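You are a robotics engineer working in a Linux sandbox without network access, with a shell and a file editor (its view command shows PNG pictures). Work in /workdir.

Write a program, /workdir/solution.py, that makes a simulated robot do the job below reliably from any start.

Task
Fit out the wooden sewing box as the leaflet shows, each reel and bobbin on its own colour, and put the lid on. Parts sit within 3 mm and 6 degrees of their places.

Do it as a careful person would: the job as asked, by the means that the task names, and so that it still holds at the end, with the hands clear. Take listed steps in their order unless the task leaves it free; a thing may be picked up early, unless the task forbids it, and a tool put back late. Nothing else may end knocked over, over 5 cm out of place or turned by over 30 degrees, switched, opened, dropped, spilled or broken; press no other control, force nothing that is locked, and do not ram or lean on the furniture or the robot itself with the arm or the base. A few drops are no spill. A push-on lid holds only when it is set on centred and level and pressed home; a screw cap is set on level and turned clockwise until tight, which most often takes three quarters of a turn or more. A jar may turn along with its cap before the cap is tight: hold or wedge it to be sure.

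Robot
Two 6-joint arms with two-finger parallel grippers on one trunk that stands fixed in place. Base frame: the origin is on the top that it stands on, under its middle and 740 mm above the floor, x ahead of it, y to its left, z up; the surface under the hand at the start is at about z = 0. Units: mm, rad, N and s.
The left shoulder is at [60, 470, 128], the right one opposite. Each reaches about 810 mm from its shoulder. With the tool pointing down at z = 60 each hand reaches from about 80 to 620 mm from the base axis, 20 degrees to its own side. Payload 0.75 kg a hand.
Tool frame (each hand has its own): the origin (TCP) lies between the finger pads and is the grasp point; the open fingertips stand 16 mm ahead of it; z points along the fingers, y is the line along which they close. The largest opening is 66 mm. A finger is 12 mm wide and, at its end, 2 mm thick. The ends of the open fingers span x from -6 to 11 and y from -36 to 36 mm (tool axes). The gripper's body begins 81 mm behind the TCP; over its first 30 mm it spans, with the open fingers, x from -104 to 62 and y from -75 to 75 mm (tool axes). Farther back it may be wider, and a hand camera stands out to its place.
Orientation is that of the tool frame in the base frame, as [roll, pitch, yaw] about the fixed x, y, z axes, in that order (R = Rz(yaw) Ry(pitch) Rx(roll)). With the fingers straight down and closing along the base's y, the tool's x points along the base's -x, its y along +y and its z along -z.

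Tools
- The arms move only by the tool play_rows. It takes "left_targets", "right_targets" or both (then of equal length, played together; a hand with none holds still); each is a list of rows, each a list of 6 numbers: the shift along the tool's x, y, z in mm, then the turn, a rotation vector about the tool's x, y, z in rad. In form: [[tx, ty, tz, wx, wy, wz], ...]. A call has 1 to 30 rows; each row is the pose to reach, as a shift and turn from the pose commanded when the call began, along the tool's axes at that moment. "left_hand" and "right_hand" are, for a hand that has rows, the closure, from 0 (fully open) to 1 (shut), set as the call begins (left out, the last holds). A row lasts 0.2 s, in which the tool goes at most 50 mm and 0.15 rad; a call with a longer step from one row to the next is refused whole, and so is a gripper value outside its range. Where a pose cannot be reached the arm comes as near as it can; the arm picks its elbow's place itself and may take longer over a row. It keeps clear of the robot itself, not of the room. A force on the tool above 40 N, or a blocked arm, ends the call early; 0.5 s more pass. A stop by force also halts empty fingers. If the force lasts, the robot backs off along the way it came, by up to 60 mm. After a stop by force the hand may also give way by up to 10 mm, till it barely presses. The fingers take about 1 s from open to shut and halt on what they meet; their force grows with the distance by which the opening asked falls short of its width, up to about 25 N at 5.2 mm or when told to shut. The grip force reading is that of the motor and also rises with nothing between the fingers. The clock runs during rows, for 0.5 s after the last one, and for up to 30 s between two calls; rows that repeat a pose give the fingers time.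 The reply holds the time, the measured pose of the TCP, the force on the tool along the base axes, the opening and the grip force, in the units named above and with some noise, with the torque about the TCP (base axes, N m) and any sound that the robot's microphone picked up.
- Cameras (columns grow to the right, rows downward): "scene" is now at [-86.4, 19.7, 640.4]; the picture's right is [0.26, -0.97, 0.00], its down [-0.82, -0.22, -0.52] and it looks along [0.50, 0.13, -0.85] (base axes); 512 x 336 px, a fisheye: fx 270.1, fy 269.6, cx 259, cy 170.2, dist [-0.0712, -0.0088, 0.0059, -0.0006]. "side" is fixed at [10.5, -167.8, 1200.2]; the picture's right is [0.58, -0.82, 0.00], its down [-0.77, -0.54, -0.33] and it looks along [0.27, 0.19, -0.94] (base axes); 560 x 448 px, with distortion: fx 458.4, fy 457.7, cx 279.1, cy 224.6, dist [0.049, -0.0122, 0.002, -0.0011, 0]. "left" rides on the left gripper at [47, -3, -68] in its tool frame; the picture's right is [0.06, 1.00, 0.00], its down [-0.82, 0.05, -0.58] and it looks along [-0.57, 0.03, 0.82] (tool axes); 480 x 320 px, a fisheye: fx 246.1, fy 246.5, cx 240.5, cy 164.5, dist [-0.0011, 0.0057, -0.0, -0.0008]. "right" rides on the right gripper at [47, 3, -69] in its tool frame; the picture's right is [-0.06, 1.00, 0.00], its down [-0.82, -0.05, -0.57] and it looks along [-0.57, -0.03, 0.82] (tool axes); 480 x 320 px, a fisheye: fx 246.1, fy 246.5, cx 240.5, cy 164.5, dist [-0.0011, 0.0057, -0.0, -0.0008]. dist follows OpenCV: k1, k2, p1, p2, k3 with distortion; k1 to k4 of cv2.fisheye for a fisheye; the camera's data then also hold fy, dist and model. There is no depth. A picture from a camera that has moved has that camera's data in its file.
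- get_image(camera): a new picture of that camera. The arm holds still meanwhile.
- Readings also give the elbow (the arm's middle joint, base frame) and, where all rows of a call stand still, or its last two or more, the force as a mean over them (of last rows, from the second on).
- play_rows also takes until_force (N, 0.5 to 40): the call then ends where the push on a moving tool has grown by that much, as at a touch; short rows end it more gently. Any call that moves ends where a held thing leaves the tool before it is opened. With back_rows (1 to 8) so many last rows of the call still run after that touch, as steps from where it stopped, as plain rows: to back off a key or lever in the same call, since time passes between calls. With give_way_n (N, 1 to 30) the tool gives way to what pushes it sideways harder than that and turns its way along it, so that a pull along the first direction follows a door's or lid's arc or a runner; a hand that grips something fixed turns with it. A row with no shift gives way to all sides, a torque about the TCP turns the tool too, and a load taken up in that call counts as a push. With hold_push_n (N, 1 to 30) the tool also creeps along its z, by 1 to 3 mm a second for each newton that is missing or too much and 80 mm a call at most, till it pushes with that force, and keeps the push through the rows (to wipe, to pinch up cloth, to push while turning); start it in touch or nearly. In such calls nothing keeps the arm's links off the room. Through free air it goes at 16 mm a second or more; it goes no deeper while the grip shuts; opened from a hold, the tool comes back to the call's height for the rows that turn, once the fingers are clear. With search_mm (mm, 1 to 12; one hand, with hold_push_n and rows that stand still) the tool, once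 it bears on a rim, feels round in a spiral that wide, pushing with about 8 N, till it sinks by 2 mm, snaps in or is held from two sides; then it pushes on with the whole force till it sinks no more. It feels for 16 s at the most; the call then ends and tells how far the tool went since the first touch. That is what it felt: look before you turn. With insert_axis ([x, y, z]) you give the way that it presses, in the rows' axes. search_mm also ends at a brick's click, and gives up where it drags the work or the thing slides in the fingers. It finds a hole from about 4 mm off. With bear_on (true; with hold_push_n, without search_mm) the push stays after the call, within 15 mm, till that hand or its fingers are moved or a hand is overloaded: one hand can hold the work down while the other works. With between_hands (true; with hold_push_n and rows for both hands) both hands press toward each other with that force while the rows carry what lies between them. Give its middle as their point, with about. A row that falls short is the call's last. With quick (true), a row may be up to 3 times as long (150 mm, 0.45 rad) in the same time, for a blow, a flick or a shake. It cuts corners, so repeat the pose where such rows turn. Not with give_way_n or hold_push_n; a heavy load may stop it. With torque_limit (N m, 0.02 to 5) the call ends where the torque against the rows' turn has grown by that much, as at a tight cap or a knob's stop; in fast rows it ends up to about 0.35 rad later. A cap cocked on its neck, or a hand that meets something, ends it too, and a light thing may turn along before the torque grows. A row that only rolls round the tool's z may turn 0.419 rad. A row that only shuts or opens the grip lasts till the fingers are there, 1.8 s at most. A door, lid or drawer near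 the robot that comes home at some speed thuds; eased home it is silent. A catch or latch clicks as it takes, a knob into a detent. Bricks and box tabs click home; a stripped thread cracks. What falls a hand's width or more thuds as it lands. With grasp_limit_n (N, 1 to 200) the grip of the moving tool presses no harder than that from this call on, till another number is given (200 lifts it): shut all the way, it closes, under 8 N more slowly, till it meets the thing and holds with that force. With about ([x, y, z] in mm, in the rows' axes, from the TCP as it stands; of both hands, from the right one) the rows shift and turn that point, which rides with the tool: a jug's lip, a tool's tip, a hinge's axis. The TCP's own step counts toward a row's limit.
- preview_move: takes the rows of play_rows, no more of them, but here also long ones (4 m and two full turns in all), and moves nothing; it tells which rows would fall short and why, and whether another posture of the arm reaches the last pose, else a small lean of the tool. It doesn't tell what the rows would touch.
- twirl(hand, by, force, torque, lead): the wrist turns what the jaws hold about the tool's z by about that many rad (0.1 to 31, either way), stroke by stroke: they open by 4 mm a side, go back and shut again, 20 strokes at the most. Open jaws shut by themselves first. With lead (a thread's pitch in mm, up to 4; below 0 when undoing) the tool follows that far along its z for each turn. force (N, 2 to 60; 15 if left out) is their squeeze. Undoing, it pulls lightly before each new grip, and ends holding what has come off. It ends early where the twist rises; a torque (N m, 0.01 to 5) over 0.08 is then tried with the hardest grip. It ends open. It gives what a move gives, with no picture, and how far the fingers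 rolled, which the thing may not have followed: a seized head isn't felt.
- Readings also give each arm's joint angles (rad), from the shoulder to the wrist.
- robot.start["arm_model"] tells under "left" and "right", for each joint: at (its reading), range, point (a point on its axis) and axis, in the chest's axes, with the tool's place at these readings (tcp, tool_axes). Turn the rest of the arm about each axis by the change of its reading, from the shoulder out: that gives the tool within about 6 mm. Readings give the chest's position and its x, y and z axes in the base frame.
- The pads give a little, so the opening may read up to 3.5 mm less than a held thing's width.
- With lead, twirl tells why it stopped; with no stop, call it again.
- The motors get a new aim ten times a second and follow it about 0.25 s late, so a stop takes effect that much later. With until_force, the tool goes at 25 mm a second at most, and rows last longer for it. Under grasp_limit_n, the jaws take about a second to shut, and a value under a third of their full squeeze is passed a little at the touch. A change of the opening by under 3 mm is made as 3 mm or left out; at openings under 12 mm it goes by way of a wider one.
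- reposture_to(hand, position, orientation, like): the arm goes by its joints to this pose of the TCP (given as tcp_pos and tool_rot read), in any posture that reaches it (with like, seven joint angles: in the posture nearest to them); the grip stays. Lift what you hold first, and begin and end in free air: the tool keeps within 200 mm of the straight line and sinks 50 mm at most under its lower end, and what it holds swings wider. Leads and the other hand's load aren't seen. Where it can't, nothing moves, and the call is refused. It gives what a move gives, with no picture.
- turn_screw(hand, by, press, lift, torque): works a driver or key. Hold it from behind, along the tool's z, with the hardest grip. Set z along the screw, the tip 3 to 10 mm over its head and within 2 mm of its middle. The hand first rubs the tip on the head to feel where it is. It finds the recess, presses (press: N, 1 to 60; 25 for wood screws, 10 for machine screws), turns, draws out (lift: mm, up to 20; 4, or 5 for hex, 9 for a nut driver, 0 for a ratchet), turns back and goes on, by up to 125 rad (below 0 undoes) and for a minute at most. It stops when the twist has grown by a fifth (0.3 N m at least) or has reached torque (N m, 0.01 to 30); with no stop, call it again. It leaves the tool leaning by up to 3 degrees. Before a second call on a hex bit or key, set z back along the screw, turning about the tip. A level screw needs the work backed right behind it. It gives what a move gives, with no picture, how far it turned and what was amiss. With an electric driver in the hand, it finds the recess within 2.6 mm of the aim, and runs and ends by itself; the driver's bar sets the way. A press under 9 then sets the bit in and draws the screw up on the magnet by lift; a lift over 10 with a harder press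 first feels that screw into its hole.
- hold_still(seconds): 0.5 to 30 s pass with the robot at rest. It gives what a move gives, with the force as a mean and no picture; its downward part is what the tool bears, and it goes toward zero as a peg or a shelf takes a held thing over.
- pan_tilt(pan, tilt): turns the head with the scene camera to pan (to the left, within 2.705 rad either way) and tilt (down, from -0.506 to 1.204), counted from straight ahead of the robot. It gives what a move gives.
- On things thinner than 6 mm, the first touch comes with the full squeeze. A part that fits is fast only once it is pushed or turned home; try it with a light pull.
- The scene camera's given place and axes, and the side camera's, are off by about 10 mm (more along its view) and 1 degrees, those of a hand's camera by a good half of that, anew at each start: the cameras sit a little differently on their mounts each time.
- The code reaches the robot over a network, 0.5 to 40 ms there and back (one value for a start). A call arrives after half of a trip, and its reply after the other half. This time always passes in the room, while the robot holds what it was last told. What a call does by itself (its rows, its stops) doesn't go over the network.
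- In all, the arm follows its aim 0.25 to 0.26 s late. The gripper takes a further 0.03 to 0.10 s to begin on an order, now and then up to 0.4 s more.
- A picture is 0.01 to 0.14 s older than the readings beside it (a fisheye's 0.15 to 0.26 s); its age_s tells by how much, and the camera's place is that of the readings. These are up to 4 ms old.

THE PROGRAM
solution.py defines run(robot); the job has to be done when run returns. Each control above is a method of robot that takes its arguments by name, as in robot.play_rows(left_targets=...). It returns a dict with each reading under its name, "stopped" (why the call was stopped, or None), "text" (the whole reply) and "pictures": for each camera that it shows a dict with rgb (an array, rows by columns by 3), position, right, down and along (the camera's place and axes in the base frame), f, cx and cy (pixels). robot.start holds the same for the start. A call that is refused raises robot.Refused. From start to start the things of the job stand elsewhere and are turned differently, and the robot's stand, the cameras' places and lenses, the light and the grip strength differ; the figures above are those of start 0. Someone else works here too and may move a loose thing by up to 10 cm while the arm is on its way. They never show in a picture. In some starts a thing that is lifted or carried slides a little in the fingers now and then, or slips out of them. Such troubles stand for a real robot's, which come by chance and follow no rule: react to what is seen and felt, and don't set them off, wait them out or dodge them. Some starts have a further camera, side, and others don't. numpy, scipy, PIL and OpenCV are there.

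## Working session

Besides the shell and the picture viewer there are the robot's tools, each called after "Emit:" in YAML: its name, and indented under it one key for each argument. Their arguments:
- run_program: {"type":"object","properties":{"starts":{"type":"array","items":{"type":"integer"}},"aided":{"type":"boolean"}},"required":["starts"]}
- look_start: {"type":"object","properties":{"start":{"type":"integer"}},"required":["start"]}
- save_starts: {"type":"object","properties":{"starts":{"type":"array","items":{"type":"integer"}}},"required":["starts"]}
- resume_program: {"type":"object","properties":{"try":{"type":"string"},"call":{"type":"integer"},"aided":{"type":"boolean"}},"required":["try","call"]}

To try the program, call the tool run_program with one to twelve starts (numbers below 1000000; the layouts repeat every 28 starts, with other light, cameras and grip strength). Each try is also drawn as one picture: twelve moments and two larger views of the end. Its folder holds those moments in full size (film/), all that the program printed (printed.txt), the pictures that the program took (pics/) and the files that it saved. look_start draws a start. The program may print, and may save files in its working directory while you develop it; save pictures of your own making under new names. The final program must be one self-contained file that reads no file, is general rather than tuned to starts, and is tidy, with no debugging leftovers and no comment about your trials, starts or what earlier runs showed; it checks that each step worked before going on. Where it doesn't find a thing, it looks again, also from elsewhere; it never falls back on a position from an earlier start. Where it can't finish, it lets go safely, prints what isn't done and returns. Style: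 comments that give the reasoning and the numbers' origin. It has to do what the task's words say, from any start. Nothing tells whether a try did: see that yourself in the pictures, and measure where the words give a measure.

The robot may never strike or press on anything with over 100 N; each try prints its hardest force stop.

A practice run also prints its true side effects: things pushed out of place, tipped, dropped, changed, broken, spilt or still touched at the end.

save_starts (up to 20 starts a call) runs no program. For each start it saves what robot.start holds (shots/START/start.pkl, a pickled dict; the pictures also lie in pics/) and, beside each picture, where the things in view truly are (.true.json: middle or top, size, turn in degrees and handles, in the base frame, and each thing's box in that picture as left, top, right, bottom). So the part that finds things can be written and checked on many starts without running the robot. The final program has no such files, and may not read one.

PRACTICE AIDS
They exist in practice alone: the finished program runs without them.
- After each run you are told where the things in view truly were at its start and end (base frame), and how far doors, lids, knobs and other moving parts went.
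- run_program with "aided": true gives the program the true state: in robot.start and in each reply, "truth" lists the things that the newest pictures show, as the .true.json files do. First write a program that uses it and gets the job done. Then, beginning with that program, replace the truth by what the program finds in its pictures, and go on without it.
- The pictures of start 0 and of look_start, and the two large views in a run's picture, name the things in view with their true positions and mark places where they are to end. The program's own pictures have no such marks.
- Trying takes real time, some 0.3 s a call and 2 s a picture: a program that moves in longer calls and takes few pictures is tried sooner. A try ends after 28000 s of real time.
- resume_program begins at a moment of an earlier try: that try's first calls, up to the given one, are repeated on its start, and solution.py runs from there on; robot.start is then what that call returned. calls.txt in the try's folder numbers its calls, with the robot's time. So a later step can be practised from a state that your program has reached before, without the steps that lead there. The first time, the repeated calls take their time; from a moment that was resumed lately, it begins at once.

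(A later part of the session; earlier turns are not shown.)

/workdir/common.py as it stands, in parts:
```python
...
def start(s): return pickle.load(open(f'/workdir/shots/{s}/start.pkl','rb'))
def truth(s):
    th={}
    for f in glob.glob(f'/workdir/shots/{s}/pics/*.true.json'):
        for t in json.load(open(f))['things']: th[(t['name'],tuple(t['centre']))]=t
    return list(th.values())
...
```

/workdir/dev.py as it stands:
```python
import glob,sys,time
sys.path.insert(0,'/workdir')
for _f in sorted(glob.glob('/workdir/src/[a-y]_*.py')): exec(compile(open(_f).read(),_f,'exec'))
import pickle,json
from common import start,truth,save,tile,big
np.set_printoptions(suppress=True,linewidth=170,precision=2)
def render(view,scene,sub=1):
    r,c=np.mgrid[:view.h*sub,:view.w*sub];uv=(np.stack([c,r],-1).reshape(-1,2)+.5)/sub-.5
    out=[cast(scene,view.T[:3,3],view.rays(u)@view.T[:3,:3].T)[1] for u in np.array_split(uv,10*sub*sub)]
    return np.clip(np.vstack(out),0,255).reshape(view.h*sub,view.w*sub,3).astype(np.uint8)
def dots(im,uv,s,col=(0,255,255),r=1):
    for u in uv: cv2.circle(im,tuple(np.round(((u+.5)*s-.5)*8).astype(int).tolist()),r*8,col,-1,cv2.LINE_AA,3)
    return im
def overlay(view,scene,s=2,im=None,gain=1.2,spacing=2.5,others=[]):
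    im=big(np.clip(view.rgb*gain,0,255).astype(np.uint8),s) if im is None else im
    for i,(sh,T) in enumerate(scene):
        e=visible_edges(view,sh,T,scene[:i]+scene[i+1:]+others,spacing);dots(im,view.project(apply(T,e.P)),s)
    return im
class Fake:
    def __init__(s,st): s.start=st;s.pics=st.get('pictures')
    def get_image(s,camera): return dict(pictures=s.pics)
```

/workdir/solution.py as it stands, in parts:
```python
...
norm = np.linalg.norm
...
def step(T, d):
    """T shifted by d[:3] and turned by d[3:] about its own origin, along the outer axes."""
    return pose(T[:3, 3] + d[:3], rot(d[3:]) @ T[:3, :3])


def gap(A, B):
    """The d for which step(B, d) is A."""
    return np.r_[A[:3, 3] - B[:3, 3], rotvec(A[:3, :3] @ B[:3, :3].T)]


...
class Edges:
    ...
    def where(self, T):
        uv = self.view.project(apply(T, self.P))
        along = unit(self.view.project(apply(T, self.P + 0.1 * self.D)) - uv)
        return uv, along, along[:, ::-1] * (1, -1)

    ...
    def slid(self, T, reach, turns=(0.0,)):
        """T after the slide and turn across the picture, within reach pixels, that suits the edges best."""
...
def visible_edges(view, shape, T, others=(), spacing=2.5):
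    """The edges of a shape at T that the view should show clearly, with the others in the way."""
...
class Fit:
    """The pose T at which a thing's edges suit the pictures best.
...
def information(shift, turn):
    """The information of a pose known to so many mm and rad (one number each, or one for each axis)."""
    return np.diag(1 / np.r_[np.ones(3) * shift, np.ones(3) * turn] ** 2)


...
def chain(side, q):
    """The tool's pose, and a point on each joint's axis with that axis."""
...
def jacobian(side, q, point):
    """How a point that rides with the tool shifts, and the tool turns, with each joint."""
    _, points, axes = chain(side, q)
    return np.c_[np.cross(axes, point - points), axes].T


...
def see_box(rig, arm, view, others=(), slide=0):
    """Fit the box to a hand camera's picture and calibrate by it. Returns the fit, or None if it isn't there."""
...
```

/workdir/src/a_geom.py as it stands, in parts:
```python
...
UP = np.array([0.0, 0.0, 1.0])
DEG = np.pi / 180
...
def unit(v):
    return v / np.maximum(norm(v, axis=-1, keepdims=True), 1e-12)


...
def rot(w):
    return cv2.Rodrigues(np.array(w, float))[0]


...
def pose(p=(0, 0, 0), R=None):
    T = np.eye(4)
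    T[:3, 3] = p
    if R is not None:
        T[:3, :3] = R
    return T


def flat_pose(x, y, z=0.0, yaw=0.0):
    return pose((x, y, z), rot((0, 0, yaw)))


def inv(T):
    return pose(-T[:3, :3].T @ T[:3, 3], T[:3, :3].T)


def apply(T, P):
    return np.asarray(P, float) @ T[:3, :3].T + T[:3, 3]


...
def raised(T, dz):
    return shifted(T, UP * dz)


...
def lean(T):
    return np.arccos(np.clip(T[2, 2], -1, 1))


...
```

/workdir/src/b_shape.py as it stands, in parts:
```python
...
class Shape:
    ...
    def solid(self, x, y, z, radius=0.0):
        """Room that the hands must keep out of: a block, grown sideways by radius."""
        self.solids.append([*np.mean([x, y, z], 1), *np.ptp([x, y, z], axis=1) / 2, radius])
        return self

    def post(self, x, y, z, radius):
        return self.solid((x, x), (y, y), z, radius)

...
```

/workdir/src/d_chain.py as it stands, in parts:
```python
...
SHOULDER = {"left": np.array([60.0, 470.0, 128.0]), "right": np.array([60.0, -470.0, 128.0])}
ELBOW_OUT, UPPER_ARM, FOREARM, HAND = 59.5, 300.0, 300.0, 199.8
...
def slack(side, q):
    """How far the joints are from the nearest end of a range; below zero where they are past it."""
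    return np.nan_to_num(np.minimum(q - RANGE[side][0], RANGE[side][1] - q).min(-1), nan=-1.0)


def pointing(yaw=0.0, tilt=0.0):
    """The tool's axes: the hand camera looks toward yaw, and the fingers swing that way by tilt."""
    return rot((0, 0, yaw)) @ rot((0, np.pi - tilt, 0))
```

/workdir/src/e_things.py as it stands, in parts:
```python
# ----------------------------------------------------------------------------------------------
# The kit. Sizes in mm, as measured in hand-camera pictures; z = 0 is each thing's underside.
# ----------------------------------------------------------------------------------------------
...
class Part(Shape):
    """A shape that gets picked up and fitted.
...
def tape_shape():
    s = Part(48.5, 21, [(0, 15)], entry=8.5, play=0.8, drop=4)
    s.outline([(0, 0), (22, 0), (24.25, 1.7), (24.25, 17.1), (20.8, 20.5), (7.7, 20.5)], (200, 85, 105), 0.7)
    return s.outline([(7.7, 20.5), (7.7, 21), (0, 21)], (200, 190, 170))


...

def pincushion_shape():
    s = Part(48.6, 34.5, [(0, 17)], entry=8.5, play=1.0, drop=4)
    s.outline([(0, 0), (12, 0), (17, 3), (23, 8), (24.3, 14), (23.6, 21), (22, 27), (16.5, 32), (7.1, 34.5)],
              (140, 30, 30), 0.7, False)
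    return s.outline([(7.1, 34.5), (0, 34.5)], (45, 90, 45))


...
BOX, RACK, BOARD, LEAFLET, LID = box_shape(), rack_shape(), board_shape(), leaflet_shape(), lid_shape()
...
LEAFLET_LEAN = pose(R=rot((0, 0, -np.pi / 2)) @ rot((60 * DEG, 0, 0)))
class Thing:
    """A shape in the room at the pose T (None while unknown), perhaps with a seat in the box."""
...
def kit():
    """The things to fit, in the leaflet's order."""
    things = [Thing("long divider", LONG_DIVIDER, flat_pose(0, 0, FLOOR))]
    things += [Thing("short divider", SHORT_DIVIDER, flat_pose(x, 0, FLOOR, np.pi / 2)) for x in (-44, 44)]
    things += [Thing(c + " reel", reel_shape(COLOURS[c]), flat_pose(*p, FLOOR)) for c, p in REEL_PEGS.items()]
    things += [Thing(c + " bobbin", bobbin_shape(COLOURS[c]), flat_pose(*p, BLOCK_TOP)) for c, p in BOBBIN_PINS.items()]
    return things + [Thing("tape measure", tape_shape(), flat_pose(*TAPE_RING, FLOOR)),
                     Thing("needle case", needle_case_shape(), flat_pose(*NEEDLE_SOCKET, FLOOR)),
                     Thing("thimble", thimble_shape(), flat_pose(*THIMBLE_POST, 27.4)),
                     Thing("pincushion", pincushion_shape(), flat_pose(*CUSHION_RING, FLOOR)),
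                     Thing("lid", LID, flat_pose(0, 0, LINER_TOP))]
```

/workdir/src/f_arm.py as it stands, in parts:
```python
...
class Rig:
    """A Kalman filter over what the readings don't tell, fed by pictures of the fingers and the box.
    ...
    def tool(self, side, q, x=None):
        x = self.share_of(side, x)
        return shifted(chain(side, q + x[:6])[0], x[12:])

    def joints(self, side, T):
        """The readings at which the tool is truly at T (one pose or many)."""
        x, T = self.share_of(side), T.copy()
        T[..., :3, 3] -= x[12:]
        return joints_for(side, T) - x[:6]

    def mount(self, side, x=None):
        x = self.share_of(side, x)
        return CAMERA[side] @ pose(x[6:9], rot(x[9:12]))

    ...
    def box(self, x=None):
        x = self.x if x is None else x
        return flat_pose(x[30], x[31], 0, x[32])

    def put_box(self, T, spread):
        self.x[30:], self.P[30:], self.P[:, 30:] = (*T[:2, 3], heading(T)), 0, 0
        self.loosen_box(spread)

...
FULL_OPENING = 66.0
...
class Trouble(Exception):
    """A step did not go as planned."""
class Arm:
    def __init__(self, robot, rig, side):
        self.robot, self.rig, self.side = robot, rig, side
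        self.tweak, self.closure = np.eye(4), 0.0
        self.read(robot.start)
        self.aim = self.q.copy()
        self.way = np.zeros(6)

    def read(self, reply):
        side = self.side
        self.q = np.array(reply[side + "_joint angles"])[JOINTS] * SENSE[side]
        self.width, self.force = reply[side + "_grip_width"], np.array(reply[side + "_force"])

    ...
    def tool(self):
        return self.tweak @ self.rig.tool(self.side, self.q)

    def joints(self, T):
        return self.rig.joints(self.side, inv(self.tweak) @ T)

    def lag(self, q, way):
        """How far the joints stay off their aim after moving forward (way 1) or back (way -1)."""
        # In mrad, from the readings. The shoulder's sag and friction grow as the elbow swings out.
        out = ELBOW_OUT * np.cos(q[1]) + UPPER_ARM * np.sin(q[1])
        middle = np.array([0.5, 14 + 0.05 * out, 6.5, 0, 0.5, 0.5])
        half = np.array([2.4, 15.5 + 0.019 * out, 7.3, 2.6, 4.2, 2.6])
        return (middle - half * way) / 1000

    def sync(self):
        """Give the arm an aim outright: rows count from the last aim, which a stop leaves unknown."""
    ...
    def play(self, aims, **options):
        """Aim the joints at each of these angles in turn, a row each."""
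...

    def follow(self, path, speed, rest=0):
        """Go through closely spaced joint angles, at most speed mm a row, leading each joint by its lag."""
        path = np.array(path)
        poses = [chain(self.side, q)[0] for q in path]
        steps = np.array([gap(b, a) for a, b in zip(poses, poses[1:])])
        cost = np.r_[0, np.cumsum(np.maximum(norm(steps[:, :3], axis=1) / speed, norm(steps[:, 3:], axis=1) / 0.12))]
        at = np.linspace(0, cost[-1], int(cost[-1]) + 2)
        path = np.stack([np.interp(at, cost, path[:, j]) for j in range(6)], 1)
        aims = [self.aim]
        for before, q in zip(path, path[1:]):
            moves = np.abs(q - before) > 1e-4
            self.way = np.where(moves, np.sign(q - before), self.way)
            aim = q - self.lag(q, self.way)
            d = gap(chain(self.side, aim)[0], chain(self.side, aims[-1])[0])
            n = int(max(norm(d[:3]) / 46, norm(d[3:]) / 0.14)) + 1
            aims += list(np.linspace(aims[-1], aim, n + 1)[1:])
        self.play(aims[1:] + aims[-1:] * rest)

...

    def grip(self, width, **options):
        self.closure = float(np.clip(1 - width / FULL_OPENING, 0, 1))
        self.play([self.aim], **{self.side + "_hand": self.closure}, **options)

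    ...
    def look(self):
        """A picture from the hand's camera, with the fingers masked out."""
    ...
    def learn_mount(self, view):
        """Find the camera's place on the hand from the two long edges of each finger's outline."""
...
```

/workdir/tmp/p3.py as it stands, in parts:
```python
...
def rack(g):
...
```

```bash
cd /workdir; cat > src/h_room.py <<'E'
# ----------------------------------------------------------------------------------------------
# What stands in the room, and how near to it a pose takes the arm
# ----------------------------------------------------------------------------------------------
def hand_balls(opening):
    """Balls (x, y, z, radius) that cover the hand; those of the body hold 10 mm to spare."""
    balls = []
    for h in (0, 4, 9, 14, 20, 27, 34, 42, 50, 62, 75):
        k = min(h, 50)
        for x in np.linspace(-1.7 - 0.365 * k, 8.5 + 0.2 * k + 0.3 * (h - k), 3 + k // 12):
            for y in (0.1 * k, 2 + 0.45 * k):
                balls += [(x, sign * (opening / 2 + y), 16.5 - h, 0) for sign in (-1, 1)]
    balls += [(x, y, -98, 27) for x in (-12, 12) for y in (-58, -29, 0, 29, 58)]
    balls += [(46, 0, -82, 30), (-76, -12, -122, 42), (-76, 12, -122, 42), (-35, 0, -130, 45), (0, 0, -145, 50)]
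    return np.array(balls, float)


def link_balls(side, T, q):
    """Balls that cover the wrist, the forearm and the upper arm for each pose T with joints q."""
    out, high = ELBOW_OUT * np.cos(q[:, 1]) + UPPER_ARM * np.sin(q[:, 1]), UPPER_ARM * np.cos(q[:, 1])
    elbow = SHOULDER[side] + np.c_[out * np.cos(q[:, 0]), out * np.sin(q[:, 0]), high - ELBOW_OUT * np.sin(q[:, 1])]
    wrist = T[:, :3, 3] - HAND * T[:, :3, 2]
    centres = [wrist + k * (elbow - wrist) for k in (0, 0.25, 0.5, 0.75, 1)] + [(elbow + SHOULDER[side]) / 2]
    return np.stack(centres, 1), np.full(6, 50.0)


def outline_balls(part):
    """Points round the underside and the top of a part."""
    if part.round:
        a = np.arange(8) * np.pi / 4
        ring = part.width / 2 * np.c_[np.cos(a), np.sin(a)]
    else:
        x, y = part.solids[0][3:5]
        ring = np.array([(i, j) for i in np.linspace(-x, x, 13) for j in np.linspace(-y, y, 2 + int(y / 15))])
    return np.array([(*p, z, 0) for p in ring for z in (0, 2 * part.solids[0][5])])


def clearances(shape, T, P, radii):
    """For each set of balls in P (sets x balls x 3), its distance from each solid of a shape, up to 30 mm."""
    S, Q = np.array(shape.solids), apply(inv(T), np.nan_to_num(P))
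    half = S[:, 3:6] + S[:, 6:] * (1, 1, 0)
    reach = radii[:, None] + 30
    sets, balls = np.nonzero(((Q > (S[:, :3] - half).min(0) - reach) & (Q < (S[:, :3] + half).max(0) + reach)).all(2))
    result = np.full((len(P), len(S)), 30.0)
    if len(sets):
        x, y, z = (np.abs(Q[sets, balls, k:k + 1] - S[:, k]).astype(np.float32) - S[:, k + 3].astype(np.float32)
                   for k in range(3))
        level = np.hypot(np.maximum(x, 0), np.maximum(y, 0)) + np.minimum(np.maximum(x, y), 0) - S[:, 6].astype(np.float32)
        d = np.hypot(np.maximum(level, 0), np.maximum(z, 0)) + np.minimum(np.maximum(level, z), 0)
        which, first = np.unique(sets, return_index=True)
        result[which] = np.minimum(np.minimum.reduceat(d - radii[balls, None], first), 30)
    return result


class Room:
    def __init__(self, rig):
        self.rig, self.kit = rig, kit()
        self.box, self.rack = Thing("box", BOX), Thing("rack", RACK)
        self.board, self.leaflet = Thing("board", BOARD), Thing("leaflet", LEAFLET)
        self.walls = {}
        # The table, and the mast of the robot's head, which leans back from its foot.
        self.ground = Shape().solid((-900, 900), (-900, 900), (-100, 0))
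        self.ground.post(10, 0, (0, 130), 52).post(-20, 0, (0, 700), 45)
        self.feet = Shape()
        for x, y, _ in SHOULDER.values():
            self.feet.post(x, y, (0, 190), 62)

    def things(self, but=()):
        """All things whose places are known; what sits in the box goes with it."""
        self.box.T = self.rig.box()
        for thing in self.kit:
            if thing.seated:
                thing.T = self.box.T @ thing.seat
        return [t for t in (self.box, self.rack, self.board, self.leaflet, *self.walls.values(), *self.kit)
                if t.T is not None and t not in but]

    def scene(self, but=()):
        return [(t.shape, t.T) for t in self.things(but)]

    def distances(self, P, radii, but=()):
        return np.hstack([clearances(shape, T, P, radii) for shape, T in [(self.ground, np.eye(4)), *self.scene(but)]])

    def hand_distances(self, side, T, q, balls, but=()):
        """The distance from every solid for each pose T of a hand covered by these balls."""
        P = T[:, None, :3, 3] + np.einsum("nij,bj->nbi", T[:, :3, :3], balls[:, :3])
        links, radii = link_balls(side, T, q)
        return np.c_[self.distances(np.concatenate([P, links], 1), np.r_[balls[:, 3], radii], but),
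                     clearances(self.feet, np.eye(4), P, balls[:, 3])]


E
cat > src/i_plan.py <<'E'
# ----------------------------------------------------------------------------------------------
# Choosing a grasp
# ----------------------------------------------------------------------------------------------
# The point between the pads that takes a part: the blades' middle, 7.5 mm from their tips.
PAD = np.array([3.0, 0.0, 9.0])
# A carried part's underside passes 12 mm over the box's rim.
CARRY_LEVEL = 80.0
TILTS = np.array([0, 8, -8, 16, -16, 24, -24, 32, -32, 40, -40, 46, -46, 52]) * DEG


def opening_to_take(part):
    return min(part.width + 15, FULL_OPENING)


def opening_to_leave(part):
    return part.width + 5


def above(T, thing_T):
    """The tool's pose T, raised till the part that it holds at thing_T can be carried."""
    return T + np.outer([0, 0, 1, 0], [0, 0, 0, 1]) * max(CARRY_LEVEL - thing_T[2, 3], 25)


def grasps(part, tilts):
    """Poses of the tool on a part [grasp, alike, 4, 4] and their costs.

    Poses that are alike differ by a turn of the part that makes no difference to it."""
    if part.round:
        spins = [np.arange(24) * np.pi / 12]
    else:
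        spins = [(a, a + np.pi) for a in (np.arange(12) * np.pi / 12 if part is LID else (0,))]
    poses, costs = [], []
    for rank, (x, z) in enumerate(part.holds):
        for tilt in tilts:
            for alike in spins:
                poses.append([pose((x, 0, z) - R @ PAD, R) for R in (pointing(a, tilt) for a in alike)])
                # The camera measures a held part best from a little to the side.
                costs.append(12 * (tilt - 3 * DEG) ** 2 * (2 if tilt < 0 else 1) + (abs(x) / 25 if x else rank))
    return np.array(poses), np.array(costs)


def squared(part, T):
    """A round part's pose, spun so that its y axis is level: pads that close along y are level then."""
    if not part.round or lean(T) < 0.05:
        return T
    y = unit(np.cross(UP, T[:3, 2]))
    return pose(T[:3, 3], np.stack([np.cross(y, T[:3, 2]), y, T[:3, 2]], 1))


def pose_costs(room, side, tools, thing, thing_T, opening):
    """What speaks against each of many tool poses at a part; infinite where the arm can't work so."""
    T = tools.reshape(-1, 4, 4)
    q = room.rig.joints(side, T)
    spare = np.minimum(slack(side, q), slack(side, room.rig.joints(side, above(T, thing_T))))
    cost, ok = np.full(len(T), np.inf), np.flatnonzero(spare > 0.02)
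    if len(ok):
        d = room.hand_distances(side, T[ok], q[ok], hand_balls(opening), [thing])
        cost[ok] = (np.maximum(7 - d, 0) ** 2).sum(1) / 5 + np.maximum(20 - d, 0).sum(1) / 100
        cost[ok] += 150 * np.maximum(0.2 - spare[ok], 0) ** 2 + 0.05 * q[ok, 5] ** 2
        cost[ok[d.min(1) < 0.5]] = np.inf
    return cost.reshape(tools.shape[:-2])


class Plan:
    """Take a thing with the tool at take (in the thing's axes) and leave it at goal with the tool at leave."""

    def __init__(self, cost, side, take, leave, goal):
        self.cost, self.side, self.take, self.leave, self.goal = cost, side, take, leave, goal


def plans(room, thing, start, goals, tilts=TILTS, sides=("left", "right")):
    """The ways to bring a thing from start to one of the goals in one grasp, the best first."""
    part, found = thing.shape, []
    G, base = grasps(part, tilts)
    flip = pose((0, 0, part.height), rot((np.pi, 0, 0)))
    for side in sides:
        for turn in (np.eye(4), flip) if part.flips and lean(start) > 1 else (np.eye(4),):
            take = pose_costs(room, side, start @ turn @ G, thing, start, opening_to_take(part))
            ok = np.flatnonzero(np.isfinite(take.min(1)))
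            for goal in goals if len(ok) else ():
                leave = pose_costs(room, side, goal @ G[ok], thing, goal, opening_to_leave(part))
                for i, row in zip(ok, leave):
                    for k in np.argsort(take[i])[:6]:
                        cost = base[i] + take[i, k] + row.min()
                        if np.isfinite(cost):
                            found.append(Plan(cost, side, turn @ G[i, k], G[i, row.argmin()], goal))
    return sorted(found, key=lambda p: p.cost)


E
cat >> dev.py <<'E'
def from_truth(room,tr):
    """put things where the truth says (dev only)"""
    seen=set();shorts=[]
    by={t.name:t for t in room.kit}
    for t in tr:
        n=t['name'];c=np.array(t['centre'],float);yaw=t['yaw']*DEG
        if 'box' in n: room.rig.put_box(flat_pose(c[0],c[1],0,yaw),5);continue
        if n=='long divider':
            T=flat_pose(c[0],c[1],8,yaw);by[n].T=T;room.rack.T=T@flat_pose(0,32,-8)
            for th,y in zip(room.kit[1:3],(32,64)): th.T=T@flat_pose(0,y)
            continue
        if n=='short divider': continue
        th=by[n.replace(' cotton','').replace(' plastic','').replace('round ','').replace('silver ','')]
        R=rot((0,0,yaw))@rot((0,t.get('tilt',0)*DEG,0));th.T=pose(c-R[:,2]*th.shape.height/2,R)
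    a,b=by['red bobbin'].T[:3,3],by['blue bobbin'].T[:3,3];d=b-a;m=(a+b)/2
    room.board.T=flat_pose(m[0],m[1],0,np.arctan2(d[1],d[0])-np.pi/2)@flat_pose(-8,0)
E
cat > tmp/pl1.py <<'E'
from dev import *
for s in range(28):
    rig=Rig();room=Room(rig);from_truth(room,truth(s));room.kit[-1].T=flat_pose(350,-400,0,1)
    room.leaflet.T=flat_pose(545,50)@LEAFLET_LEAN
    out=[];t0=time.time()
    for th in room.kit:
        room.things();goal=raised(rig.box()@th.seat,th.shape.drop)
        T=th.T
        if lean(T)>1: T=flat_pose(330,330) ;th.T=None
        P=plans(room,th,squared(th.shape,T),[goal]) if T is th.T else None
        if P is None: out.append('lie')
        elif not P: out.append('NONE')
        else:
            p=P[0];out.append('%s%.0f/%d'%(p.side[0],p.cost,round(np.arctan2(-p.leave[2,0],-p.leave[2,2])/-DEG)))
        th.seated=True
    print(s,' '.join(out),round(time.time()-t0))
E
./py tmp/pl1.py
```

```text
0 NONE r8/-24 r1/-8 l1/-8 l0/0 l0/0 l3/-16 l3/0 l3/0 l3/0 l3/0 NONE l0/0 l2/-8 NONE r1/-16 3
1 r3/-8 NONE r1/0 l1/0 l0/-8 l1/-16 l0/0 l3/0 l3/0 l3/0 l4/0 NONE l0/0 l1/0 l20/8 r0/-8 3
2 r3/0 r4/-24 r2/-16 l0/0 l1/-8 l2/-16 l1/0 l3/0 l3/0 l3/0 l4/0 NONE l0/-8 l1/0 l20/8 r0/-8 3
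3 r2/0 r1/-8 r1/0 l0/0 l4/-32 l3/-24 l0/0 l4/0 l3/0 l3/0 l4/0 NONE l1/-8 lie NONE r0/0 3
4 r2/0 NONE r1/-8 l0/0 l0/0 l1/-16 l1/-8 l3/0 l3/0 l3/0 l4/0 l43/0 l1/-8 l1/0 l20/8 r0/-8 3
5 r2/0 r2/-8 r1/0 l0/0 l6/-32 lie l0/0 l3/0 l3/0 l3/0 l4/0 NONE l1/-16 l2/-8 l20/8 r0/0 3
6 r2/0 r2/-8 r1/0 l0/0 l1/-16 l2/-24 l0/0 l3/0 l3/0 l3/0 l4/0 NONE l2/-16 l2/-8 l20/8 r0/-8 3
7 r6/-8 r5/-16 r2/-16 l1/-8 l2/-8 l3/-16 l1/-16 l4/0 l5/0 l6/-16 l4/0 NONE lie r8/-32 NONE r1/-16 3
8 r4/0 r2/-8 NONE l0/0 l3/-24 l5/-32 r1/-8 l7/-24 l4/0 l6/0 l5/0 NONE l0/0 l1/0 l20/8 r1/-16 3
9 r3/0 r2/-8 r1/0 l3/-24 l0/0 l1/-8 l5/-32 l4/0 l6/0 l4/0 l7/0 l41/0 l0/-8 l2/-8 NONE r0/-8 3
10 r2/0 r1/0 r1/0 l10/-24 lie l5/-32 l5/-32 l6/-16 l5/-8 l5/-8 l7/-24 l42/0 lie l1/0 l22/8 r0/0 2
11 r6/0 r2/-8 r7/-8 lie l3/-24 l3/-16 l7/-32 l9/-24 l7/-16 l7/-16 l9/-32 NONE l0/0 l1/0 l23/8 r2/-16 3
12 r5/-16 r8/-24 r1/-8 l0/0 l1/-16 l2/-24 l1/0 l4/0 l3/0 l3/0 l4/0 NONE l0/0 l2/-8 l20/8 r1/-16 3
13 r4/0 r9/-24 r1/-8 l3/-24 l0/0 l0/0 l4/-24 l3/0 l5/8 l4/0 l5/0 l43/0 l1/-16 l3/-16 NONE r1/-16 3
14 r3/0 r12/16 r1/-8 l0/0 l0/0 lie l0/0 l3/0 l3/0 l3/0 l4/0 l44/0 l1/-16 l2/-8 l20/8 r0/-8 3
15 r3/-8 r8/-24 r1/0 l0/-8 l1/-16 lie lie l3/0 l3/0 l3/0 l4/0 l41/0 l0/0 l1/0 l20/8 r0/-8 2
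16 r2/0 r1/-8 r1/0 l1/0 l0/0 l0/0 l1/-16 l3/0 l3/0 l3/0 l3/0 NONE lie l1/0 l22/8 r0/0 3
17 r4/0 r3/-16 r1/-8 l3/-24 l0/0 l1/0 l5/-32 l4/0 l5/0 l4/0 l6/0 l41/0 l0/0 l2/-8 NONE r1/-16 4
18 r2/0 r2/-8 r1/0 l0/0 l1/-16 l2/-24 l8/-32 l4/0 l3/0 l3/0 l4/0 NONE l1/-16 l7/-24 NONE r0/0 3
19 r3/-8 r7/-24 r1/0 lie l2/-16 l1/-16 l0/0 l3/0 l3/0 l3/0 l4/0 l41/0 lie l1/0 l20/8 r0/-8 3
20 r3/0 r1/0 r2/-8 l6/-16 l2/-16 l3/-16 l6/-24 l8/-24 l7/-16 l6/0 l8/-24 NONE l0/0 l1/0 l22/8 r1/-8 3
21 r3/0 r1/-8 r5/-16 l0/0 l2/-16 l4/-24 l1/0 l5/0 l3/0 l4/0 l4/0 NONE l0/-8 lie l20/8 r1/-8 3
22 r2/0 r1/0 r1/0 l0/0 l0/-8 l1/-16 lie l3/0 l3/0 l3/0 l3/0 NONE l1/-16 l2/-8 l22/8 r0/0 3
23 r6/0 NONE r2/-16 l0/0 l1/-8 lie l0/0 l3/0 l3/0 l4/0 l4/0 NONE l3/-24 l4/-8 l21/8 r1/-16 3
24 r5/0 r2/-8 NONE l5/-16 lie l1/-8 l5/-24 l8/-24 l6/0 l5/0 l8/-24 l40/0 l0/0 l1/0 l22/8 r1/-16 3
25 r2/0 r1/-8 r4/-8 l1/-16 l2/-16 l3/-24 l1/-16 l5/0 l3/0 l4/0 l4/0 l43/0 l0/0 l1/0 l20/8 r0/-8 3
26 r2/0 r3/-8 r1/0 l0/0 lie lie l0/0 l4/0 l3/0 l3/0 l4/0 NONE l0/-8 l1/0 NONE r0/0 2
27 r2/0 r1/0 r2/-8 l2/-8 l0/0 l1/-8 l3/-16 l5/0 l4/0 l4/0 l6/0 l41/0 l0/-8 l1/0 NONE r0/0 3
```

```bash
cd /workdir; python - <<'E'
s=open('src/f_arm.py').read()
a=s.index("    def follow(self, path");b=s.index("    def grip(self, width")
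s=s[:a]+'''    def follow(self, path, speed, rest=0, bias=0.0, **options):
        """Go through closely spaced joint angles, at most speed mm a row, leading each joint by its lag."""
        path = np.array(path)
        if not np.isfinite(path).all():
            raise Trouble("the pose is out of reach")
        poses = [chain(self.side, q)[0] for q in path]
        steps = np.array([gap(b, a) for a, b in zip(poses, poses[1:])])
        cost = np.r_[0, np.cumsum(np.maximum(norm(steps[:, :3], axis=1) / speed, norm(steps[:, 3:], axis=1) / 0.12))]
        at = np.linspace(0, cost[-1], int(cost[-1]) + 2)
        path = np.stack([np.interp(at, cost, path[:, j]) for j in range(6)], 1)
        aims = [self.aim]
        for before, q in zip(path, path[1:]):
            moves = np.abs(q - before) > 3e-4
            self.way = np.where(moves, np.sign(q - before), self.way)
            aim = q - self.lag(q, self.way) - bias
            d = gap(chain(self.side, aim)[0], chain(self.side, aims[-1])[0])
            n = int(max(norm(d[:3]) / 46, norm(d[3:]) / 0.14)) + 1
            aims += list(np.linspace(aims[-1], aim, n + 1)[1:])
        self.play(aims[1:] + aims[-1:] * rest, **options)

    def line(self, T, speed=30, rest=0, **options):
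        """Go straight to T. What the joints now lag by more than expected, they are taken to keep."""
        here = self.tool
        d = gap(T, here)
        n = int(max(norm(d[:3]) / 10, norm(d[3:]) / 0.05)) + 2
        path = self.joints(np.array([step(here, d * k) for k in np.linspace(0, 1, n)]))
        bias = np.clip(self.q - self.aim - self.lag(self.q, self.way), -0.004, 0.004)
        self.follow(path, speed, rest, bias / 2, **options)

    def nudge(self, d, rest=1):
        """Turn the joints by a little; one that goes back first has to take up its friction."""
        way = np.where(np.abs(d) > 3e-4, np.sign(d), self.way)
        aim = self.aim + d * (np.abs(d) > 3e-4) + 0.8 * (self.lag(self.q, self.way) - self.lag(self.q, way))
        self.way = way
        self.play([aim] * (1 + rest))

    def settle(self, point, goal, within, tries=4):
        """Bring a point of the tool over the goal with the waist and the elbow, which take the finest steps."""
        for _ in range(tries):
            here = apply(self.tool, point)
            if norm((goal - here)[:2]) < within:
                break
            d = np.zeros(6)
            d[[0, 2]] = np.linalg.solve(jacobian(self.side, self.q, here)[:2, [0, 2]], (goal - here)[:2])
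            self.nudge(d * (np.abs(d) > within / 900))

'''+s[b:]
s=s.replace('''        self.tweak, self.closure = np.eye(4), 0.0
''','''        self.tweak, self.opening = np.eye(4), FULL_OPENING
        self.held, self.hold = None, np.eye(4)
''')
s=s.replace('''        self.closure = float(np.clip(1 - width / FULL_OPENING, 0, 1))
        self.play([self.aim], **{self.side + "_hand": self.closure}, **options)''','''        self.opening = width
        self.play([self.aim], **{self.side + "_hand": float(np.clip(1 - width / FULL_OPENING, 0, 1))}, **options)''')
open('src/f_arm.py','w').write(s)
s=open('src/e_things.py').read()
s=s.replace("Part(48.5, 21, [(0, 15)], entry=8.5, play=0.8, drop=4)","Part(48.5, 21, [(0, 18.5)], entry=8.5, play=0.8, drop=5.5)").replace("Part(48.6, 34.5, [(0, 17)], entry=8.5, play=1.0, drop=4)","Part(48.6, 34.5, [(0, 19.5)], entry=8.5, play=1.0, drop=5)")
open('src/e_things.py','w').write(s)
E
cat > exp3.py <<'E'
import pickle,time
np.set_printoptions(suppress=True,linewidth=170,precision=1)
LOG=[]
_look=Arm.look
def look_logged(a):
    real=a.robot;o=real.get_image(camera=a.side)
    class F:
        def get_image(s,camera): return o
    a.robot=F();v=_look(a);a.robot=real
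    LOG.append(dict(side=a.side,pic=o['pictures'][a.side],tag=TAG[0],q=a.q,aim=a.aim,width=a.width,x=a.rig.x.copy(),tweak=a.tweak,force=a.force));return v
Arm.look=look_logged;TAG=['']
def from_truth(room,tr):
    by={t.name:t for t in room.kit}
    for t in tr:
        n=t['name'];c=np.array(t['centre'],float);yaw=t['yaw']*DEG
        if 'box' in n: room.rig.put_box(flat_pose(c[0],c[1],0,yaw),5);continue
        if n=='long divider':
            T=flat_pose(c[0],c[1],8,yaw);by[n].T=T;room.rack.T=T@flat_pose(0,32,-8)
            for th,y in zip(room.kit[1:3],(32,64)): th.T=T@flat_pose(0,y)
            continue
        if n=='short divider': continue
        th=by[n.replace(' cotton','').replace(' plastic','').replace('round ','').replace('silver ','')]
        R=rot((0,0,yaw))@rot((0,t.get('tilt',0)*DEG,0));th.T=pose(c-R[:,2]*th.shape.height/2,R)
    a,b=by['red bobbin'].T[:3,3],by['blue bobbin'].T[:3,3];d=b-a;m=(a+b)/2
    room.board.T=flat_pose(m[0],m[1],0,np.arctan2(d[1],d[0])-np.pi/2)@flat_pose(-8,0)
def swing(a,T,rest=0):
    a.tweak=np.eye(4);a.follow(np.linspace(a.q,a.joints(T),25),42,rest)
def go(a,T,rest=3,hi=150):
    here=a.tool;z=max(hi,here[2,3],T[2,3])
    if slack(a.side,a.joints(T))<0 or chain(a.side,a.joints(T))[1][2,1]>560: return False
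    while slack(a.side,a.joints(raised(T,z-T[2,3])))<0: z-=5
    swing(a,raised(T,z-T[2,3]),rest=rest if z-T[2,3]<1 else 0)
    if z-T[2,3]>=1: a.line(T,rest=rest)
    return True
def calibrate(a,room):
    for i,(daz,el,dist) in enumerate(((0,30,280),(.8,25,260),(-.8,25,260),(0,50,300),(1.6,20,230),(-1.6,20,230))):
        p=apply(room.rig.box(),(0,0,30));az=np.arctan2(*(p-SHOULDER[a.side])[1::-1])+daz;el*=DEG
        R=pointing(az,el-23*DEG);d=np.array([np.cos(az)*np.sin(el),np.sin(az)*np.sin(el),-np.cos(el)])
        try:
            if go(a,pose(p-d*dist-R@[47,0,-68.5],R)): see_box(room.rig,a,a.look(),slide=30 if i<3 else 0)
        except Trouble as e: print(e)
def refit(room,thing,views,spread,reaches):
    others=room.scene([thing]);shape=thing.shape
    begin=visible_edges(views[-1],shape,thing.T,others,1.5).slid(thing.T,spread*2) if spread>4 else None
    return Fit(lambda T:[visible_edges(v,shape,T,others,1.5 if shape.round else 2.5) for v in views],thing.T,information((spread,spread,2.5),(.015,.015,.05)),reaches,begin)
def in_hand(room,a,view,wide):
    th=a.held;others=room.scene([th]);tool=view.T@inv(a.rig.mount(a.side));R=np.kron(np.eye(2),tool[:3,:3])
    f=Fit(lambda T:[visible_edges(view,th.shape,T,others,1.2 if th.shape.round else 2.5)],tool@a.hold,R@information((3,1,3),(.05,.08,.05))@R.T,(10,6,3,2) if wide else (4,2))
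    H=inv(tool)@f.T;d=gap(H,a.hold);a.hold=H;th.T=f.T;LOG[-1].update(T=view.T,thing=th.name,thingT=f.T,box=a.rig.box())
    return f,d
def upright_at(T,p):
    ax=np.cross(T[:3,2],UP);return pose(p,rot(unit(ax)*lean(T))@T[:3,:3])
def measure(room,a,wide=False):
    th=a.held;v=a.look();th.T=a.tool@a.hold
    fb=see_box(room.rig,a,v,room.scene([room.box]));f,d=in_hand(room,a,v,wide)
    rel=inv(room.rig.box()@th.seat)@f.T
    print('   box',fb and (fb.count,round(fb.share,2),round(fb.surprise)),'part',f.count,round(f.share,2),'slip',d[:3],d[3:]/DEG,'rel',rel[:3,3],'lean %.1f'%(lean(rel)/DEG),'F',a.force)
    return rel
def do(room,a,th,offset=(0,0),force=None):
    part=th.shape;rig=room.rig;room.things();TAG[0]=th.name
    P=plans(room,th,squared(part,th.T),[raised(rig.box()@th.seat,part.drop)],sides=[a.side])
    if not P: print(th.name,'no plan');return
    p=P[0];th.T=squared(part,th.T);print(th.name,'cost %.1f'%p.cost,offset)
    a.grip(opening_to_take(part));go(a,above(th.T@p.take,th.T),hi=120)
    v=a.look();f=refit(room,th,[v],8,(6,3,2));print('   A',f.count,round(f.share,2),gap(f.T,th.T)[:3]);th.T=f.T
    a.line(raised(th.T@p.take,3),rest=3);v2=a.look();f=refit(room,th,[v2],3,(8,4,2));print('   B',f.count,round(f.share,2),gap(f.T,th.T)[:3],'off',gap(a.tool,f.T@p.take)[:3]);th.T=f.T
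    a.line(th.T@p.take,rest=1);a.settle(PAD,apply(th.T@p.take,PAD),1.0,2);off=gap(a.tool,th.T@p.take)[:3]
    a.grip(0,**(dict(grasp_limit_n=force) if force else {}));a.held=th;a.hold=inv(a.tool)@th.T;print('   off',off,'width',a.width)
    a.line(above(a.tool,th.T),rest=3);f,d=in_hand(room,a,a.look(),True);print('   lifted',f.count,round(f.share,2),d[:3],d[3:]/DEG,'width',a.width)
    goal=rig.box()@th.seat;R=(goal@p.leave)[:3,:3];T=pose((0,0,0),R)@a.hold
    go(a,above(upright_at(T,goal[:3,3])@inv(a.hold),goal),hi=120)
    rel=measure(room,a)
    def seat(h): return upright_at(a.tool@a.hold,apply(rig.box()@th.seat,(*offset,h)))
    for attempt in range(3):
        a.line(seat(part.entry+5)@inv(a.hold),rest=3);rel=measure(room,a)
        point=a.hold[:3,3]
        for k in range(2):
            here=apply(a.tool,point);J=jacobian(a.side,a.q,here)[:3,1];drift=J*(rel[2,3]-part.entry+1)/-J[2]
            a.settle(point,seat(0)[:3,3]-drift,.4)
            a.play([a.aim]*2);rel=measure(room,a)
            e=(apply(a.tool,point)+drift-seat(0)[:3,3])[:2];print('   expected miss',e)
            if norm(e)<.7: break
        here=apply(a.tool,point);J=jacobian(a.side,a.q,here)[:3,1];d=np.zeros(6);d[1]=(rel[2,3]-part.entry+7)/-J[2]
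        a.nudge(d/2,0);a.nudge(d/2,3);print('   poke');rel=measure(room,a)
        if rel[2,3]<part.entry-2.5: break
        offset=(0,0)
    offset=(0,0)
    a.line(seat(part.drop)@inv(a.hold),10,rest=3);rel=measure(room,a)
    a.grip(opening_to_leave(part));a.held=None;a.line(above(a.tool,goal),rest=3)
    v=a.look();th.seated=True;see_box(rig,a,v,room.scene([room.box]));f=refit(room,th,[v],2,(6,3,2));print('   left',f.count,round(f.share,2),(inv(rig.box()@th.seat)@f.T)[:3,3])
def run(robot):
    try: run2(robot)
    finally: pickle.dump(dict(log=LOG,start=robot.start),open('log.pkl','wb'))
def run2(robot):
    rig=Rig();room=Room(rig);from_truth(room,robot.start['truth']);L=Arm(robot,rig,'left');R=Arm(robot,rig,'right')
    room.leaflet.T=flat_pose(525,50)@LEAFLET_LEAN
    park={L:pose((330,430,230),pointing()),R:pose((330,-430,230),pointing())}
    for a in(L,R): a.sync();go(a,park[a]);a.learn_mount(a.look())
    calibrate(L,room);by={t.name:t for t in room.kit}
    for n,off in (('blue reel',(0,0)),('yellow reel',(1.5,0)),('green reel',(0,2.5)),('yellow bobbin',(0,0)),('green bobbin',(1.5,0)),('needle case',(0,0)),('thimble',(0,0)),('pincushion',(0,0))):
        try: do(room,L,by[n],off)
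        except Trouble as e: print('TROUBLE',e);L.grip(40);L.held=None;L.line(raised(L.tool,70))
    go(L,park[L])
E
cat src/[a-y]_*.py exp3.py > solution.py; python -c "import ast;ast.parse(open('solution.py').read())"
```

```text
(no output)
```

Emit:
run_program:
  starts: [0]
  aided: true

```text
start 0: the program ran to its end; ended at 284 s after 262 calls; force stops 0; side effects: none; picture: runs/016_start0/film.png
truly, at the start (base frame, mm): wooden sewing box middle [238.0, 85.0, 34.0], turned -5.0 degrees; long divider middle [296.0, -140.0, 30.0], turned -13.0 degrees; short divider middle [303.0, -109.0, 30.0], turned -13.0 degrees; short divider middle [310.0, -78.0, 30.0], turned -13.0 degrees; red cotton reel middle [151.0, 360.0, 22.0], turned -7.0 degrees; red plastic bobbin middle [354.0, 265.0, 21.0], turned -90.0 degrees; blue cotton reel middle [444.0, 389.0, 30.0], turned 32.0 degrees; blue plastic bobbin middle [354.0, 445.0, 21.0], turned -90.0 degrees; green cotton reel middle [229.0, 552.0, 22.0], turned -65.0 degrees; green plastic bobbin middle [354.0, 385.0, 21.0], turned -90.0 degrees; yellow cotton reel middle [560.0, 431.0, 22.0], turned 176.0 degrees; yellow plastic bobbin middle [354.0, 325.0, 21.0], turned -90.0 degrees; pincushion middle [282.0, 443.0, 26.0], turned -90.0 degrees; round tape measure middle [471.0, -34.0, 11.0], turned 32.0 degrees; silver thimble middle [292.0, 556.0, 11.0], turned -156.0 degrees; needle case middle [440.0, 257.0, 33.0], turned 51.0 degrees
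truly, at the end (base frame, mm): wooden sewing box middle [238.0, 85.0, 34.0], turned -5.0 degrees; long divider middle [296.0, -140.0, 30.0], turned -13.0 degrees; short divider middle [303.0, -109.0, 30.0], turned -13.0 degrees; short divider middle [310.0, -78.0, 30.0], turned -13.0 degrees; red cotton reel middle [151.0, 360.0, 22.0], turned -7.0 degrees; red plastic bobbin middle [350.0, 267.0, 21.0], turned -90.0 degrees; blue cotton reel middle [350.0, 120.0, 32.0], turned 26.0 degrees; blue plastic bobbin middle [350.0, 447.0, 21.0], turned -90.0 degrees; green cotton reel middle [310.0, 123.0, 32.0], turned -96.0 degrees; green plastic bobbin middle [221.0, 112.0, 44.0], turned -113.0 degrees; yellow cotton reel middle [175.0, 135.0, 32.0], turned 40.0 degrees; yellow plastic bobbin middle [263.0, 146.0, 44.0], turned -154.0 degrees; pincushion middle [146.0, 49.0, 28.0], turned 145.0 degrees; round tape measure middle [471.0, -34.0, 11.0], turned 32.0 degrees; silver thimble middle [214.0, 44.0, 41.0], turned 24.0 degrees; needle case middle [254.0, 40.0, 35.0], turned 11.0 degrees

   box (723, np.float64(0.8), 3) part 98 0.38 slip [-1.2 -0.1 -3. ] [-0.2 -3.9 -0. ] rel [-1.  -2.2 28.6] lean 4.0 F [ 0.1 -0.6  2.2]
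   box (722, np.float64(0.78), 4) part 100 0.46 slip [-0.5  0.3 -1. ] [-0.3 -1.5 -0. ] rel [ 1.7 -2.7 29.7] lean 5.8 F [-4.2  8.1 -1.3]
   expected miss [ 0.  -0.6]
   poke
   box (676, np.float64(0.79), 3) part 79 0.44 slip [-2.   0.1 -0.5] [-0.3 -2.8 -0. ] rel [ 2.1 -2.4 16.1] lean 7.0 F [-3.8  5.1  0.2]
   box (630, np.float64(0.75), 2) part 68 0.43 slip [-0.6 -0.7  1.2] [1.3 0.  0.2] rel [ 0.2 -1.3  3.7] lean 1.5 F [-3.4  7.1  1.2]
   left 25 0.84 [-0.7  0.2 -0.9]
thimble cost 1.3 (0, 0)
   A 79 0.41 [ 4.7 -2.4  1.3]
   B 76 0.22 [-3.4 -0.7  6. ] off [ 3.8 -0.2 -3.8]
   off [ 0.7 -0.4  0.2] width 15.9
   lifted 54 0.87 [-2.8 -0.6  8.7] [ 0.1 -0.1  0. ] width 15.9
   box (847, np.float64(0.86), 3) part 51 0.55 slip [ 0.4 -0.  -0.5] [-0.   0.5  0. ] rel [ 2.1 -0.3 54.9] lean 0.8 F [ 0.5 -0.6  2.5]
   box (658, np.float64(0.86), 2) part 50 0.6 slip [-0.3  0.2  0.4] [-0.4 -0.3  0.1] rel [ 0.2 -0.7 22.4] lean 0.7 F [ 1.  -2.4  2.4]
   box (656, np.float64(0.87), 1) part 52 0.62 slip [-0.1  0.2  0.2] [-0.5  0.2  0.1] rel [ 0.5 -1.7 21.1] lean 1.2 F [-2.3  4.   0.8]
   expected miss [0.2 0.1]
   poke
   box (598, np.float64(0.85), 2) part 49 0.65 slip [-0.7  0.1  0.6] [-0.1 -0.9  0. ] rel [-0.3 -1.2 10.6] lean 1.0 F [-2.7  5.4  0.5]
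   box (569, np.float64(0.83), 2) part 54 0.48 slip [ 0.1 -0.  -0.1] [ 0.1  0.1 -0. ] rel [ 0.1 -0.1  2.3] lean 0.2 F [ 1.5 -1.5  3.1]
   left 70 0.41 [-0.6  0.3 -0.2]
pincushion cost 2.9 (0, 0)
   A 53 0.77 [-0.4  0.9  0.5]
   B 61 0.59 [-0.4  0.7  0. ] off [ 0.9 -0.5  1.7]
   off [ 0.1 -0.4  0.7] width 46.7
   lifted 60 0.6 [ 0.7  0.4 -0.5] [-1.7 -1.7  0.7] width 46.7
   box (445, np.float64(0.72), 2) part 59 0.37 slip [-1.4  0.4  1.8] [-0.4 -0.3  0.2] rel [-2.1 -2.2 70.5] lean 0.7 F [ 1.4 -1.1  3.3]
   box (398, np.float64(0.68), 4) part 60 0.35 slip [ 1.2 -0.6 -0.3] [ 0.6  2.1 -0.3] rel [ 0.5  0.5 13.5] lean 2.4 F [ 1.1 -2.8  3.6]
   box (397, np.float64(0.68), 3) part 60 0.35 slip [ 0.1 -0.4  0.2] [ 1.   0.5 -0.5] rel [ 0.6 -1.9 13.9] lean 2.8 F [-0.9  1.   1.4]
   expected miss [-0.1 -0.3]
   poke
   box (361, np.float64(0.67), 2) part 61 0.39 slip [-0.2  0.   0.6] [ 0.6  0.7 -0.3] rel [-0.1  1.2  2.2] lean 4.9 F [ 0.7 -0.7  2.6]
   box (356, np.float64(0.64), 1) part 61 0.44 slip [ 0.2 -0.3 -0.4] [ 0.9 -0.1 -0.4] rel [0.3 0.9 4.8] lean 1.0 F [ 3.5 -8.6 -1.1]
   left 53 0.62 [ 0.  -1.3  1.3]
```

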